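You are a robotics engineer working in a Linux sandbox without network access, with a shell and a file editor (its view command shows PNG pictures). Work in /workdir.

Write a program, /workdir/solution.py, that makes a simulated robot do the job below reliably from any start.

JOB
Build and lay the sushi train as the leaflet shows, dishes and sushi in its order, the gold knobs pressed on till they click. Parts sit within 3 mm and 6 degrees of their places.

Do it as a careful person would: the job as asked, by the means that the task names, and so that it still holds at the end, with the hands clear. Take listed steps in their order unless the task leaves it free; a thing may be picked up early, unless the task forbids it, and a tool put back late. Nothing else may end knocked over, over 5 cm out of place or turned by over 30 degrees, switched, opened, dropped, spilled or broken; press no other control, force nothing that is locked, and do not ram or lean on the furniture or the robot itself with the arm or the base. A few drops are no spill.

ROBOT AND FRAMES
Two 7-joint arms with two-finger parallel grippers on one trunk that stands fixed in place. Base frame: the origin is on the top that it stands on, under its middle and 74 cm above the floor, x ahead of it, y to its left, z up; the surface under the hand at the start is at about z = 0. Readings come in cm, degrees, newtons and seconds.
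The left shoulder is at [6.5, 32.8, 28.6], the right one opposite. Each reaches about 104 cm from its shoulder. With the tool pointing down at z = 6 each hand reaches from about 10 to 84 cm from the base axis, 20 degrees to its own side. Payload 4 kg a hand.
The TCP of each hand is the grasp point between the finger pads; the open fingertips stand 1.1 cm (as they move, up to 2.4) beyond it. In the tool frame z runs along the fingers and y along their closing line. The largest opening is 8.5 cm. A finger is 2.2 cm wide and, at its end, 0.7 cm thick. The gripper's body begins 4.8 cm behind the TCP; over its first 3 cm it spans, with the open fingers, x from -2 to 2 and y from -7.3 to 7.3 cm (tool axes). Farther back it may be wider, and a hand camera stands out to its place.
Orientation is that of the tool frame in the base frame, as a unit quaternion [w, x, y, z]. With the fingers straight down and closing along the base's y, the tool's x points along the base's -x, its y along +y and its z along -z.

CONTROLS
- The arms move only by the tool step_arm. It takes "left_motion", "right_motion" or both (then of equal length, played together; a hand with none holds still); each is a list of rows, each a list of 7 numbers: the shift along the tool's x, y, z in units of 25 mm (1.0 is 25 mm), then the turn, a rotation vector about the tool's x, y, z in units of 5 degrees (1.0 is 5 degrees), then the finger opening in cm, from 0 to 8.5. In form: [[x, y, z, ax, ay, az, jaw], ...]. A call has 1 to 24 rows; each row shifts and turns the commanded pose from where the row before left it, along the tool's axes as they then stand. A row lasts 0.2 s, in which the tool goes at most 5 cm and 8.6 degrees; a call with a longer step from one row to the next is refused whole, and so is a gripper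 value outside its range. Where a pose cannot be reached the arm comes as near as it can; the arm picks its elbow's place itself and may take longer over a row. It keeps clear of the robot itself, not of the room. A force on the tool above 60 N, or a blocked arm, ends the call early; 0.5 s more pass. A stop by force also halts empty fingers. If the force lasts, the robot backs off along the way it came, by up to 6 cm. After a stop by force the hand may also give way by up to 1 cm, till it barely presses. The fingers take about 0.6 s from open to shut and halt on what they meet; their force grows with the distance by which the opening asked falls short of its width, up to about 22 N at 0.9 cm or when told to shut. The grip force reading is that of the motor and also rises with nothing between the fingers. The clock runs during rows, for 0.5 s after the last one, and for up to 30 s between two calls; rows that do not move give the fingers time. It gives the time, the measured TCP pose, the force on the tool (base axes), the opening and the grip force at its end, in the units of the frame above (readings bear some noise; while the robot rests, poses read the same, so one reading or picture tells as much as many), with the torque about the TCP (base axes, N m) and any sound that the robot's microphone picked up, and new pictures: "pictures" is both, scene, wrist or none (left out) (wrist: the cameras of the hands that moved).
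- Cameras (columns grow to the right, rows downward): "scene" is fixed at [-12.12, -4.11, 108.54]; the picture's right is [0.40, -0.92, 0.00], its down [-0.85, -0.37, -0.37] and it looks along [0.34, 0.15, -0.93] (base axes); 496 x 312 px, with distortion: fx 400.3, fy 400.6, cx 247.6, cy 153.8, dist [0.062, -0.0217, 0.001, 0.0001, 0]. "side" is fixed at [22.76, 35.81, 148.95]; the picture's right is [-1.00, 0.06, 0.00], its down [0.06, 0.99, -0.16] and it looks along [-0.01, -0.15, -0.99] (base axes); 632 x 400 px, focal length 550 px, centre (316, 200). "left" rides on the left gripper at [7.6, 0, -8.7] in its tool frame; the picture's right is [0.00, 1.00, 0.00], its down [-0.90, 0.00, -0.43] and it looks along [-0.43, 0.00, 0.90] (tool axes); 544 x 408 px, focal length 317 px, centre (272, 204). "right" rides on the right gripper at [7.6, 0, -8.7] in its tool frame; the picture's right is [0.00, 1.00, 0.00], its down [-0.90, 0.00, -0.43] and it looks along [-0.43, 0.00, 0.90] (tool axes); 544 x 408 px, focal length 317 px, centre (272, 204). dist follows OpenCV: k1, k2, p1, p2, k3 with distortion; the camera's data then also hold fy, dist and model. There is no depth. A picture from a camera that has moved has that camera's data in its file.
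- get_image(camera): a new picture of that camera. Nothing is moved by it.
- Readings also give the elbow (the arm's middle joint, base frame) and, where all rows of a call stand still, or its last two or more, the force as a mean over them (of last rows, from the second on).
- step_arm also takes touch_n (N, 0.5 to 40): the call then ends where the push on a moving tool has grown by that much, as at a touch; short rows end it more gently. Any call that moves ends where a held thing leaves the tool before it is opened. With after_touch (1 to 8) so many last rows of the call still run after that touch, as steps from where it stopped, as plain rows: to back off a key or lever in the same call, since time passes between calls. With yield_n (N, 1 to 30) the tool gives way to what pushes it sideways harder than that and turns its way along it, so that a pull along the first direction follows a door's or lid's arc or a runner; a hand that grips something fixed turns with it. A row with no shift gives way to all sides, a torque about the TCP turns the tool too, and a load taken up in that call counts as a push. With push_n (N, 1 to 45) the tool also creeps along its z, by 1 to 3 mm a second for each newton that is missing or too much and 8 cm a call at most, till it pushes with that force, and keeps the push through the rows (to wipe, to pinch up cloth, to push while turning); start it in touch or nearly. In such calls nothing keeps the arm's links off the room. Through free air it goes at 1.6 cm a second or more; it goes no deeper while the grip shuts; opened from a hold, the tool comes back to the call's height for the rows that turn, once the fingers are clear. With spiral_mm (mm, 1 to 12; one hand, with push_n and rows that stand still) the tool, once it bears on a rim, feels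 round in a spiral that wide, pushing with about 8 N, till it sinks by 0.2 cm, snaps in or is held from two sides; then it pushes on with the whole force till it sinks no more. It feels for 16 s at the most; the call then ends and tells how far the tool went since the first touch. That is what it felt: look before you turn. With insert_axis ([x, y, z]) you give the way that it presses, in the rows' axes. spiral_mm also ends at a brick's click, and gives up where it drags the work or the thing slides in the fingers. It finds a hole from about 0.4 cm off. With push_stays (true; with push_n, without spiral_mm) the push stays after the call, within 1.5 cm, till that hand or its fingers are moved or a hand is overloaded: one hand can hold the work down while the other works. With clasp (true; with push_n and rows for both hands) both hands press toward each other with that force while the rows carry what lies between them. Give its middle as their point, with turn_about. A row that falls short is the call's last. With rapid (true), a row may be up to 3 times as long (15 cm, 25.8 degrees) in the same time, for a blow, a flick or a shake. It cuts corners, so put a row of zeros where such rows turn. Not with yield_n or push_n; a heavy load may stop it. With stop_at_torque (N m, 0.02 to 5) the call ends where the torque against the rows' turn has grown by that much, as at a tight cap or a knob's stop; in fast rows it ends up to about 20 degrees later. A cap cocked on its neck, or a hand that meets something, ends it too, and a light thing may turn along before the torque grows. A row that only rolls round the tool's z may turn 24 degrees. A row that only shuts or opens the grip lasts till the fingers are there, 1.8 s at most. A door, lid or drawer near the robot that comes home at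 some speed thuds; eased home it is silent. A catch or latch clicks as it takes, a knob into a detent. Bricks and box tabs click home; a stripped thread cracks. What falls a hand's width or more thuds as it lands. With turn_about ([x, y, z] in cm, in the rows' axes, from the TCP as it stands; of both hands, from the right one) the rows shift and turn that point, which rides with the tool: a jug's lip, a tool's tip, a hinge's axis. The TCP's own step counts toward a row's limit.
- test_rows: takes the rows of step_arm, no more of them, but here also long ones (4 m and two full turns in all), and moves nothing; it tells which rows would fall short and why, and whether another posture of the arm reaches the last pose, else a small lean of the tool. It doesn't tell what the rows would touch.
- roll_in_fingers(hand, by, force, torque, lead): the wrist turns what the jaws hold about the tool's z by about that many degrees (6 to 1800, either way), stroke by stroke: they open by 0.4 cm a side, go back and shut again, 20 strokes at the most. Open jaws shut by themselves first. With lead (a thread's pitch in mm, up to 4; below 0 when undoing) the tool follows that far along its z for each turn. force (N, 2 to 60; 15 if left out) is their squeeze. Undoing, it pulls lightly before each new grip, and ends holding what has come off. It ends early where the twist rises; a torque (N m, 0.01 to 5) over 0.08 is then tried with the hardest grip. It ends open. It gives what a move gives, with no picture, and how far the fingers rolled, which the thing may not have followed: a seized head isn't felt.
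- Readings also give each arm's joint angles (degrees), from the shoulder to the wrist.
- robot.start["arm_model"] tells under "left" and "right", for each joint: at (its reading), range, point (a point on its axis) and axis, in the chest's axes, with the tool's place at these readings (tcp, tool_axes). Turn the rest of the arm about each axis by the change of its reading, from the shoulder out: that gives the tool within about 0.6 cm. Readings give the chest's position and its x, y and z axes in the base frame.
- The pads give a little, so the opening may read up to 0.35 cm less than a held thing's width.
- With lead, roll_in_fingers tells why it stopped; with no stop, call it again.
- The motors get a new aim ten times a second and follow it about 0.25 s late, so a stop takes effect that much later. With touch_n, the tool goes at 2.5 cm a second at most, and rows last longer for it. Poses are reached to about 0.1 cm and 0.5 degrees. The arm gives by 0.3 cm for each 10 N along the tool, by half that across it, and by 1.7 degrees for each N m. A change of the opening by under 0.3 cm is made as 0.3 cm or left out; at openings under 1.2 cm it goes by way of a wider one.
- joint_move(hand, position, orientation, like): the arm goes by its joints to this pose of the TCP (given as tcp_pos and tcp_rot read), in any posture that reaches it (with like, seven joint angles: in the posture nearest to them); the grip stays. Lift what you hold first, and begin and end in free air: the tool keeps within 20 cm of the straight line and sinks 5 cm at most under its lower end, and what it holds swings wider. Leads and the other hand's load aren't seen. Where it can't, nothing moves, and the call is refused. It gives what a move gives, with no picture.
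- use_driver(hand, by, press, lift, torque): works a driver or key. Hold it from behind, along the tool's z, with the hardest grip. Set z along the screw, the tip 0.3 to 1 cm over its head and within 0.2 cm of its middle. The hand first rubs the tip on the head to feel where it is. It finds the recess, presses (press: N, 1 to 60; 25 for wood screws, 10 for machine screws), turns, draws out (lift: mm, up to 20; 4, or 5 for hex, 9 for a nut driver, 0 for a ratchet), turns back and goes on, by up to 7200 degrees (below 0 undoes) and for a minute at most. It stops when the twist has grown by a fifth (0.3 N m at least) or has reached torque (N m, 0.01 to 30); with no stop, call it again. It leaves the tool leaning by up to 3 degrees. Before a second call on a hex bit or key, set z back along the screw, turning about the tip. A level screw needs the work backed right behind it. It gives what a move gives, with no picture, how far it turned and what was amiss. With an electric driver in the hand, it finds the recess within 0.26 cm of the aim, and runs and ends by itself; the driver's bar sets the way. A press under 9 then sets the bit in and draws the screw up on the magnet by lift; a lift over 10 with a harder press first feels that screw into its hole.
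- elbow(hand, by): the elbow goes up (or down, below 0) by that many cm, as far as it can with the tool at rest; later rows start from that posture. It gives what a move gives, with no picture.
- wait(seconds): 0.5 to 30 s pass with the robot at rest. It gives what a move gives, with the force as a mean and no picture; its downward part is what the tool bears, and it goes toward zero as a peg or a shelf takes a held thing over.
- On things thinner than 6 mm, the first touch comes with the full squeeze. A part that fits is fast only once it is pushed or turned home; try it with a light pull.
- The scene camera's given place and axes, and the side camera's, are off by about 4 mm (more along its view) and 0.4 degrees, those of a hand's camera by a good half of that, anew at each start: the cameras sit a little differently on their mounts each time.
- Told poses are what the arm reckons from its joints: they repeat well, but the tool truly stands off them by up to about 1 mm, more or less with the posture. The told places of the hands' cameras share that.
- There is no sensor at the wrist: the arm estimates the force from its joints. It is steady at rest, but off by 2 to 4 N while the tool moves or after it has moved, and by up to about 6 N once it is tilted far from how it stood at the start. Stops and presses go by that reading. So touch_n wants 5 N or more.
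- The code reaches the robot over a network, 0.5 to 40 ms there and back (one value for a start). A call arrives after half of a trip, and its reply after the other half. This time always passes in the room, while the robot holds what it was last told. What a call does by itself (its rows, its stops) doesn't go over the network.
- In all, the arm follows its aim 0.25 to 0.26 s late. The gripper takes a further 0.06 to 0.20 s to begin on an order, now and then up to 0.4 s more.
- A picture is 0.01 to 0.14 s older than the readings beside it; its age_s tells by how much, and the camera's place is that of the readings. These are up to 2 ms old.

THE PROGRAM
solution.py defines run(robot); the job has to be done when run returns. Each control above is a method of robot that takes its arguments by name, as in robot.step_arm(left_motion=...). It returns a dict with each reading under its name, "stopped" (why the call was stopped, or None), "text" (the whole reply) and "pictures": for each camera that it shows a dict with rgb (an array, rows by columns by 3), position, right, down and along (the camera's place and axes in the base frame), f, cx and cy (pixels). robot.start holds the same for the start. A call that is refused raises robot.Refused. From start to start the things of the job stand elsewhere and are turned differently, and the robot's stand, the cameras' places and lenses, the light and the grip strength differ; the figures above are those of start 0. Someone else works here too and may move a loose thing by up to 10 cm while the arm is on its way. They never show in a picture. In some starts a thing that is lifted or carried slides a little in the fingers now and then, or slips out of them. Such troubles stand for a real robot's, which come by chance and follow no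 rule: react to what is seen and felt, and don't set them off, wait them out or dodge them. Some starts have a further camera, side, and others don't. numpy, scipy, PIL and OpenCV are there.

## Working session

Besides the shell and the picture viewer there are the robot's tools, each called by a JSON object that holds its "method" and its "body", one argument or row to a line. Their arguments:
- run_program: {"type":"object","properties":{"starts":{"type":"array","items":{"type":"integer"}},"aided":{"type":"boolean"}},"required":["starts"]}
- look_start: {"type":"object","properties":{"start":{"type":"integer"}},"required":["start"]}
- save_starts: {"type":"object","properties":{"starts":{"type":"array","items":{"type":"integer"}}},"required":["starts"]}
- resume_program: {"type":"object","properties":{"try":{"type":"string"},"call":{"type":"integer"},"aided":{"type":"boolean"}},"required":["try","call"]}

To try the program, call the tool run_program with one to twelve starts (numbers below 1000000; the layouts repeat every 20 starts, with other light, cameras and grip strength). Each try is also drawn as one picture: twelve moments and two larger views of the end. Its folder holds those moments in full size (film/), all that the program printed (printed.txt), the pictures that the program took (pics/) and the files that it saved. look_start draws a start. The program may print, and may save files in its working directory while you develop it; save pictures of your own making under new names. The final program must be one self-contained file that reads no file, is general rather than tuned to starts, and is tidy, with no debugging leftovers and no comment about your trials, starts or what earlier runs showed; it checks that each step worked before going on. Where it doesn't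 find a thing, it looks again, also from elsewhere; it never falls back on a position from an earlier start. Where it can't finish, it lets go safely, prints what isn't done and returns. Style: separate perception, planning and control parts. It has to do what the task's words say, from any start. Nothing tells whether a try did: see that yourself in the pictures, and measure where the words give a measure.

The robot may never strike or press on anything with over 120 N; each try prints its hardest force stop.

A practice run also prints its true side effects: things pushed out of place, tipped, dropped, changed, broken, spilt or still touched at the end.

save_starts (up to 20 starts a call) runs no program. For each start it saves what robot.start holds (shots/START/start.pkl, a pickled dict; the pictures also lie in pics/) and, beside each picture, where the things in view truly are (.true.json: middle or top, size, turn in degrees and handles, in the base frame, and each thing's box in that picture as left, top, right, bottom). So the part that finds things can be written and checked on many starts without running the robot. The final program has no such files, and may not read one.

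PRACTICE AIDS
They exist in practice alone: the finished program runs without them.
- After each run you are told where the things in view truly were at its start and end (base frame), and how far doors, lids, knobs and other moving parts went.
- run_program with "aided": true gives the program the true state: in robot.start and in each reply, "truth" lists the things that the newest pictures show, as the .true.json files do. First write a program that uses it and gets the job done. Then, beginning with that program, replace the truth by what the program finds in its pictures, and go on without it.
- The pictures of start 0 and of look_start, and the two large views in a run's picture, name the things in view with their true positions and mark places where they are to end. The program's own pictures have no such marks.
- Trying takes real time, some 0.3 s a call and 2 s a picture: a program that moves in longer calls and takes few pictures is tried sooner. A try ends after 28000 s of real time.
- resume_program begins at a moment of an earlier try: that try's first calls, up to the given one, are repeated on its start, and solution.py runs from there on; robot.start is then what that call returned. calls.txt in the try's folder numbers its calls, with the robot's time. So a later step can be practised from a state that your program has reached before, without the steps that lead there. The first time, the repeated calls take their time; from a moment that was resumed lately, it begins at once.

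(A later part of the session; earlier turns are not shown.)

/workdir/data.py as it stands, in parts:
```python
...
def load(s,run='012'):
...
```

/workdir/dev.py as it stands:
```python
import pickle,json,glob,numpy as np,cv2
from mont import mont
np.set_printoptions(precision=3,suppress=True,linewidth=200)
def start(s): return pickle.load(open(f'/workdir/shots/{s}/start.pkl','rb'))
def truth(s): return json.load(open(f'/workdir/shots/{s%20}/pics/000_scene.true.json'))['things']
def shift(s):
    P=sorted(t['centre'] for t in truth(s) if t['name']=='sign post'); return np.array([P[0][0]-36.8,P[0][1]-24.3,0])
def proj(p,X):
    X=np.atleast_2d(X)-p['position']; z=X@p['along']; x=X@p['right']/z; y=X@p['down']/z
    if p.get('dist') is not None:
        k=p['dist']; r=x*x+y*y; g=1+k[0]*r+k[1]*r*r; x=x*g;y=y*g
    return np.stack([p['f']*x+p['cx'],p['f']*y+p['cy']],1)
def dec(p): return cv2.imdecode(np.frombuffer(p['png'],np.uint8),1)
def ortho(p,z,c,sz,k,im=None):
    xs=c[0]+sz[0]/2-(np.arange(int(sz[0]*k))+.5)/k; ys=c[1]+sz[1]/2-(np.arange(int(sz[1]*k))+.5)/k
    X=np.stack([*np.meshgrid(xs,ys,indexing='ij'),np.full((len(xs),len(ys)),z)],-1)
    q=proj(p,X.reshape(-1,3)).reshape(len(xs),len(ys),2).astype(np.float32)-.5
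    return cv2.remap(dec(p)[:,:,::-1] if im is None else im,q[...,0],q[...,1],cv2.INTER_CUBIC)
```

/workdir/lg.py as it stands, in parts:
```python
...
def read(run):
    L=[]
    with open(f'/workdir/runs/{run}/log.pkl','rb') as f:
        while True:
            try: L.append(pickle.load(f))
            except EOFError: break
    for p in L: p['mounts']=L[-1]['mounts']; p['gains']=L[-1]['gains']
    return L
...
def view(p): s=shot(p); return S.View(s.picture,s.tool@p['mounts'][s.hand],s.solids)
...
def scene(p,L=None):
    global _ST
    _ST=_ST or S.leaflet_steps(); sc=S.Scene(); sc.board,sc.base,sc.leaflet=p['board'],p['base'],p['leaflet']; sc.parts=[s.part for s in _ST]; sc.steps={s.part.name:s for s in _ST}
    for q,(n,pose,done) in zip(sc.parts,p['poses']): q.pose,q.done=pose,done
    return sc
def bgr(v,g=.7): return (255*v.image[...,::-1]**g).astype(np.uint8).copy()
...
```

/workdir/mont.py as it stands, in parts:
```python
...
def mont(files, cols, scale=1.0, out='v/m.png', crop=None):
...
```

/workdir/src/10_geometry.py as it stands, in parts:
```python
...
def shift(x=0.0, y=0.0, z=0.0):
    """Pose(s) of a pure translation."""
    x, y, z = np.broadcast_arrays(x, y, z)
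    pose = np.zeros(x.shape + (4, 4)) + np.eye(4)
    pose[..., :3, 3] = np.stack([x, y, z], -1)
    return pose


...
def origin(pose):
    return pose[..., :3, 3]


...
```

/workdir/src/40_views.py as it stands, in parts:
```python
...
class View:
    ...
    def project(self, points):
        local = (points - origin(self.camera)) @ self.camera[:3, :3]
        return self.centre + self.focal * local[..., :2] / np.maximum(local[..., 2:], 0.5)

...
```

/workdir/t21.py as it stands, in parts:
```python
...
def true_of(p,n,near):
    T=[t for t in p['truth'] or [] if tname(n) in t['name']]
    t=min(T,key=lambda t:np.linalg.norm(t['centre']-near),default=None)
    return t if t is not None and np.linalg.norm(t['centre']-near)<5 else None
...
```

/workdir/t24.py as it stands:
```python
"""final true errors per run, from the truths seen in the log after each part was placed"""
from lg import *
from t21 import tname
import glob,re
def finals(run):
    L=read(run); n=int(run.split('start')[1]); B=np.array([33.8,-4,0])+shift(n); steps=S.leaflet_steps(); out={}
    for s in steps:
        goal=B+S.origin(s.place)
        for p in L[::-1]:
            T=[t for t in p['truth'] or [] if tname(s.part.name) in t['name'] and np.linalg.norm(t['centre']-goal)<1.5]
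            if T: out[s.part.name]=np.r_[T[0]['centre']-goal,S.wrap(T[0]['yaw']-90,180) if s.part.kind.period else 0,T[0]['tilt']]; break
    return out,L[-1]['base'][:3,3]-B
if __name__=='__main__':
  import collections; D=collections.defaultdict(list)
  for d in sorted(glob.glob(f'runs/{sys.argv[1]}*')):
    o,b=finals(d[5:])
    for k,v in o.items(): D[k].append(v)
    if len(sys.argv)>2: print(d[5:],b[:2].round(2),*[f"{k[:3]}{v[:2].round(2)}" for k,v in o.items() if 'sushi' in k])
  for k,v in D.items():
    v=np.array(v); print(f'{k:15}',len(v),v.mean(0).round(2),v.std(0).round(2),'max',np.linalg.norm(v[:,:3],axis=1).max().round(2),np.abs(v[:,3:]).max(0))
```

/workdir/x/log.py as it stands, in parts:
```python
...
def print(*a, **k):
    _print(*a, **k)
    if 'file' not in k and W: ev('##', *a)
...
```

View /workdir/runs/014_start22/film.png

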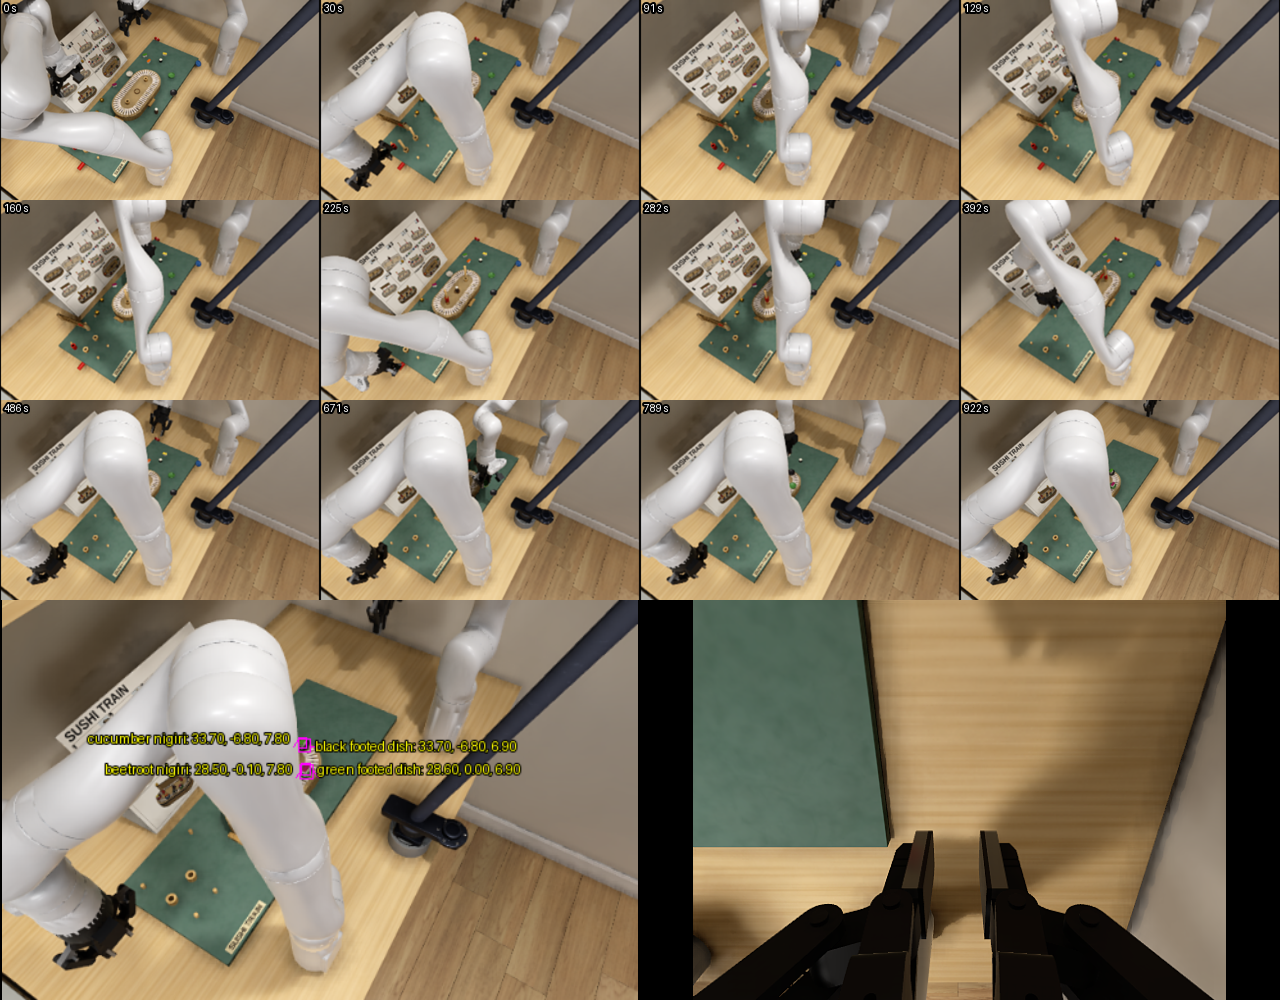

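```bash
cd /workdir && ls runs/014_start22/film | tr '\n' ' '; grep -h -E "lower|pick .*dish|placed" runs/014_start{20,21,22,26,27,31,37,38}/events.txt | awk '/pick/{n=$3" "$4; s=""} /lower/{s=s" "$3"/"$7$8} /placed/{if(n~/black dish/) print n, s, $3,$4,$5,$6,$7; n=""}'
```

```text
00_0s.png 01_30s.png 02_91s.png 03_129s.png 04_160s.png 05_225s.png 06_282s.png 07_392s.png 08_486s.png 09_671s.png 10_789s.png 11_922s.png black dish  0.25/2.7]stop [ 0. -0.02] 0.0 q0.60
black dish  0.26/-2.5]stop [-0.05 0.08] 0.0 q0.47 a3458
black dish  0.24/4.4] [ 0.06 -0.02] 0.0 q0.54
black dish  0.28/1.6]stop [ 0.06 -0. ] 0.0
black dish  0.57/3.3]stop [ 0.14 -0.09] 0.0 q0.49
black dish  0.38/-0.1]stop [ 0.08 -0.01] 0.0 q0.56
black dish  0.41/1.0]stop [ 0.03 -0.06] 0.0 q0.53
black dish  0.3/-3.0]stop [0.06 0.03] 0.0 q0.71 a3239
```

View /workdir/start0/pics/000_right.png

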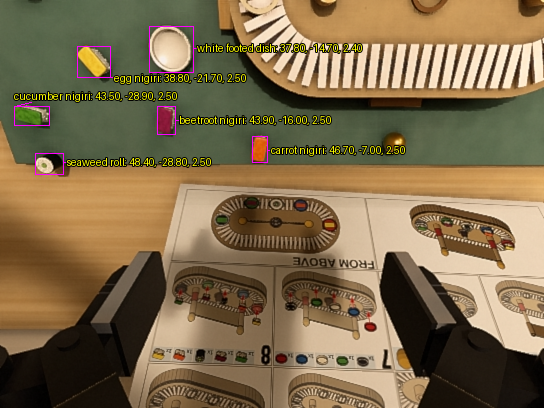

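```bash
cd /workdir && ls start0/pics start0; python3 - <<'E'
import json
t=json.load(open('shots/0/pics/000_scene.true.json')); print(t.keys()); print([ (x['name'],x['size']) for x in t['things']][:16])
E
```

```text
start0:
pics

start0/pics:
000_left.json
000_left.png
000_right.json
000_right.png
000_scene.json
000_scene.png
000_side.json
000_side.png
dict_keys(['time_s', 'things'])
[('mini soy flask', [2.0, 2.0, 3.6]), ('sign post', [1.0, 1.0, 10.8]), ('red post sleeve', [1.8, 1.7, 3.0]), ('sign post', [1.0, 1.0, 10.8]), ('red post sleeve', [1.8, 1.7, 3.0]), ('slip-on sushi sign', [17.2, 1.6, 4.6]), ('red footed dish', [3.6, 3.6, 1.3]), ('egg nigiri', [2.3, 1.3, 1.6]), ('blue footed dish', [3.6, 3.6, 1.3]), ('carrot nigiri', [2.3, 1.3, 1.6]), ('white footed dish', [3.6, 3.6, 1.3]), ('seaweed roll', [1.8, 1.8, 1.5]), ('green footed dish', [3.6, 3.6, 1.3]), ('beetroot nigiri', [2.3, 1.3, 1.6]), ('black footed dish', [3.6, 3.6, 1.3]), ('cucumber nigiri', [2.3, 1.3, 1.6])]
```

```bash
cd /workdir && export OMP_NUM_THREADS=1 OPENBLAS_NUM_THREADS=1; cat > t25.py <<'E'
from lg import *
run=sys.argv[1]; L=read(run); I=[]
for k,p in enumerate(L):
    if p['tag'][0] in sys.argv[2].split(',') and (len(sys.argv)<4 or any(w in p['step'] for w in sys.argv[3].split(','))):
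        v=view(p); sc=scene(p); s=sc.steps[p['step']]; g=sc.base@s.place
        im=cv2.getRectSubPix(bgr(v),(170,170),tuple(v.project(S.origin(g))-.5)); im=cv2.resize(im,None,fx=1.25,fy=1.25,interpolation=cv2.INTER_CUBIC)
        cv2.putText(im,f"{k} {p['step']}",(0,10),0,.4,(255,0,255)); I.append(im)
mont(I,6,1)
E
python3 t25.py 014_start22 check_place
```

```text
(no output)
```

View /workdir/v/m.png

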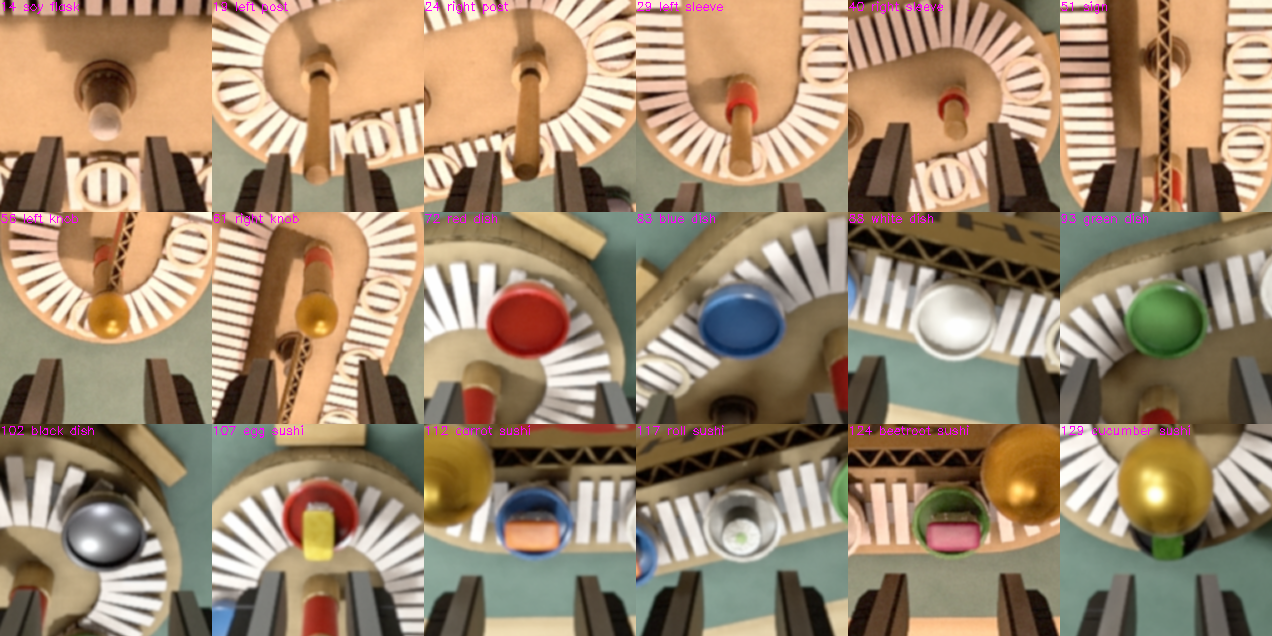

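```bash
cd /workdir && export OMP_NUM_THREADS=1 OPENBLAS_NUM_THREADS=1; cat > t26.py <<'E'
from lg import *
run=sys.argv[1]; L=read(run); I=[]; last=None; seen=set()
for k,p in enumerate(L):
    if not p['held']: last=None; continue
    if last is None: last=p
    if p['tag'][:2]==['carry','fit'] and (len(sys.argv)<3 or any(w in p['step'] for w in sys.argv[2].split(','))):
        I.append(np.hstack([cv2.putText(bgr(view(q))[120:330,197:347].copy(),f"{k} {p['step']}",(0,10),0,.4,(255,0,255)) for q in (last,p)]))
mont(I,4,1)
E
python3 t26.py 014_start22 flask,left,sign,white,black,egg,roll,carrot,cuc,red
```

```text
(no output)
```

View /workdir/v/m.png

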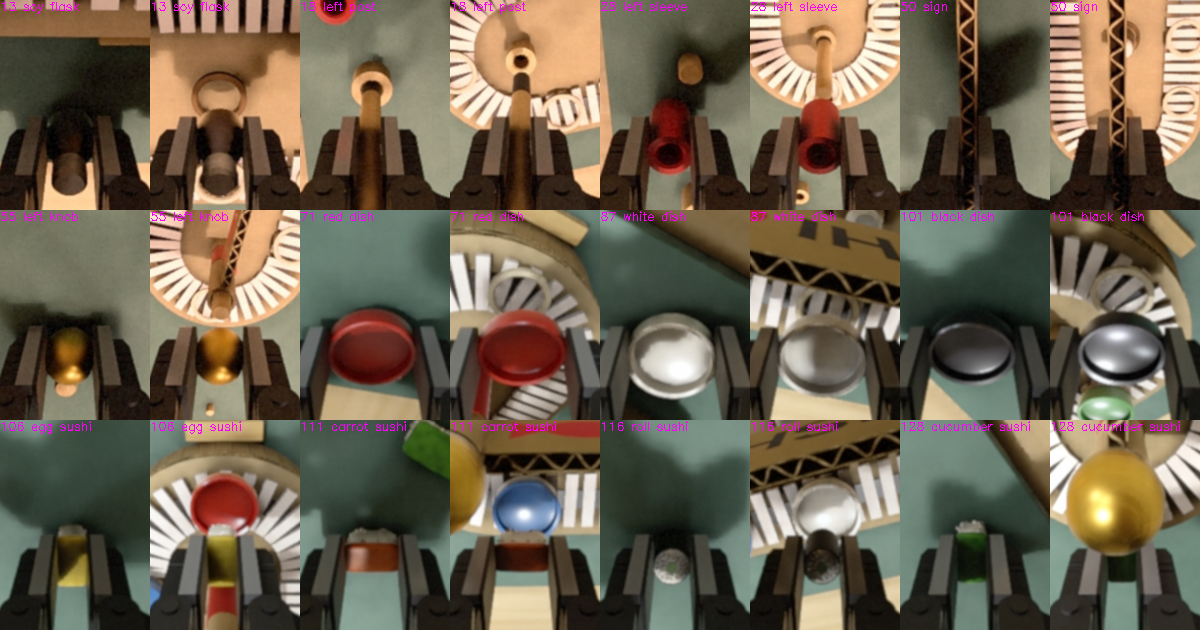

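```bash
cd /workdir && export OMP_NUM_THREADS=1 OPENBLAS_NUM_THREADS=1; cat > t27.py <<'E'
"""error budget for dishes and sushi, in tool axes (x, y)"""
from lg import *
from t21 import true_of
from t24 import finals
import glob
R=[]
for d in sorted(glob.glob(f'runs/{sys.argv[1]}*')):
    run=d[5:]; L=read(run); n=int(run.split('start')[1]); B=np.array([33.8,-4,0])+shift(n); fin,_=finals(run)
    for k,p in enumerate(L[:-2]):
        if p['tag'][:2]==['carry','fit'] and ('dish' in p['step'] or 'sushi' in p['step']) and L[k+1]['tag'][0]=='check_place' and p['step'] in fin:
            sc=scene(p); s=sc.steps[p['step']]; A=p['tool'][:3,:2]; pose=p['tool']@p['held'][2]; t=true_of(p,p['step'],S.origin(pose))
            if t is None: continue
            hold=(t['centre']-S.origin(pose))@A
            b1=(S.origin(L[k+1]['base']@s.place)-(B+S.origin(s.place)))@A; b2=(S.origin(L[k+2]['base']@s.place)-(B+S.origin(s.place)))@A
            f=fin[p['step']][:3]@A; R.append(np.r_[hold,b1,b2,f,hold+b1])
            if np.linalg.norm(f)>.19: print(run[4:],k,p['hand'][0],p['step'],'hold',hold.round(2),'base',b1.round(2),b2.round(2),'final',f.round(2))
R=np.array(R); print(len(R),'hold base base2 final pred'); print(R.mean(0).round(2)); print(R.std(0).round(2)); print('resid',(R[:,6:8]-R[:,8:]).std(0).round(2),(R[:,6:8]-R[:,8:]).mean(0).round(2))
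E
python3 t27.py 014
```

```text
start20 95 r egg sushi hold [0.02 0.05] base [-0.13  0.16] [0.13 0.07] final [-0.2  0.2]
start21 97 l carrot sushi hold [0.04 0.06] base [ 0.06 -0.03] [ 0.06 -0.02] final [0.2 0.1]
start22 106 r egg sushi hold [ 0.05 -0.06] base [-0.31 -0.05] [0.09 0.06] final [-0.3 -0.1]
start27 91 l black dish hold [ 0.07 -0.01] base [0.13 0.02] [0.22 0.06] final [ 0.26 -0.  ]
start27 101 r carrot sushi hold [ 0.17 -0.03] base [-0.06  0.22] [-0.09  0.21] final [0.1 0.2]
start31 101 r carrot sushi hold [ 0.08 -0.02] base [-0.07  0.13] [-0.11  0.12] final [0.  0.2]
start31 111 l beetroot sushi hold [-0.   -0.11] base [0.11 0.18] [0.06 0.19] final [0.2 0.1]
start37 102 r egg sushi hold [ 0.03 -0.11] base [-0.23  0.07] [0.07 0.22] final [-0.2  0. ]
start37 107 r carrot sushi hold [-0.07  0.02] base [ 0.11 -0.15] [ 0.14 -0.01] final [ 0.1 -0.2]
start38 75 l blue dish hold [0.14 0.02] base [-0.06  0.2 ] [-0.07  0.09] final [0.17 0.1 ]
start38 118 r carrot sushi hold [0.04 0.  ] base [-0.14 -0.2 ] [-0.03 -0.08] final [-0.1 -0.2]
68 hold base base2 final pred
[ 0.01 -0.    0.01  0.05  0.03  0.05  0.02  0.03  0.02  0.05]
[0.07 0.04 0.1  0.11 0.08 0.09 0.1  0.09 0.09 0.1 ]
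resid [0.05 0.06] [ 0.01 -0.01]
```

```bash
cd /workdir && ls && wc -l src/*.py
```

```text
ba.py
build.sh
col2.pkl
data.py
dev.py
ed.py
events.txt
fake.py
fing.py
gmm.py
gt.py
knobs.pkl
lg.py
log.pkl
mock.py
mont.py
old
pics
runs
shots
solution.py
src
start0
t1.py
t10.py
t11.py
t12.py
t13.py
t14.py
t15.py
t16.py
t17.py
t18.py
t19.py
t2.py
t20.py
t21.py
t22.py
t23.py
t24.py
t25.py
t26.py
t27.py
t3.py
t4.py
t5.py
t6.py
t7.py
t8.py
t9.py
v
x
    20 src/00_head.py
   147 src/10_geometry.py
   138 src/20_robot_model.py
    35 src/30_site_model.py
   173 src/35_part_model.py
   252 src/40_views.py
   112 src/45_paints.py
   242 src/50_finding.py
   115 src/55_eyes.py
   363 src/60_planning.py
    77 src/70_control.py
   331 src/75_skills.py
    80 src/80_job.py
  2085 total
```

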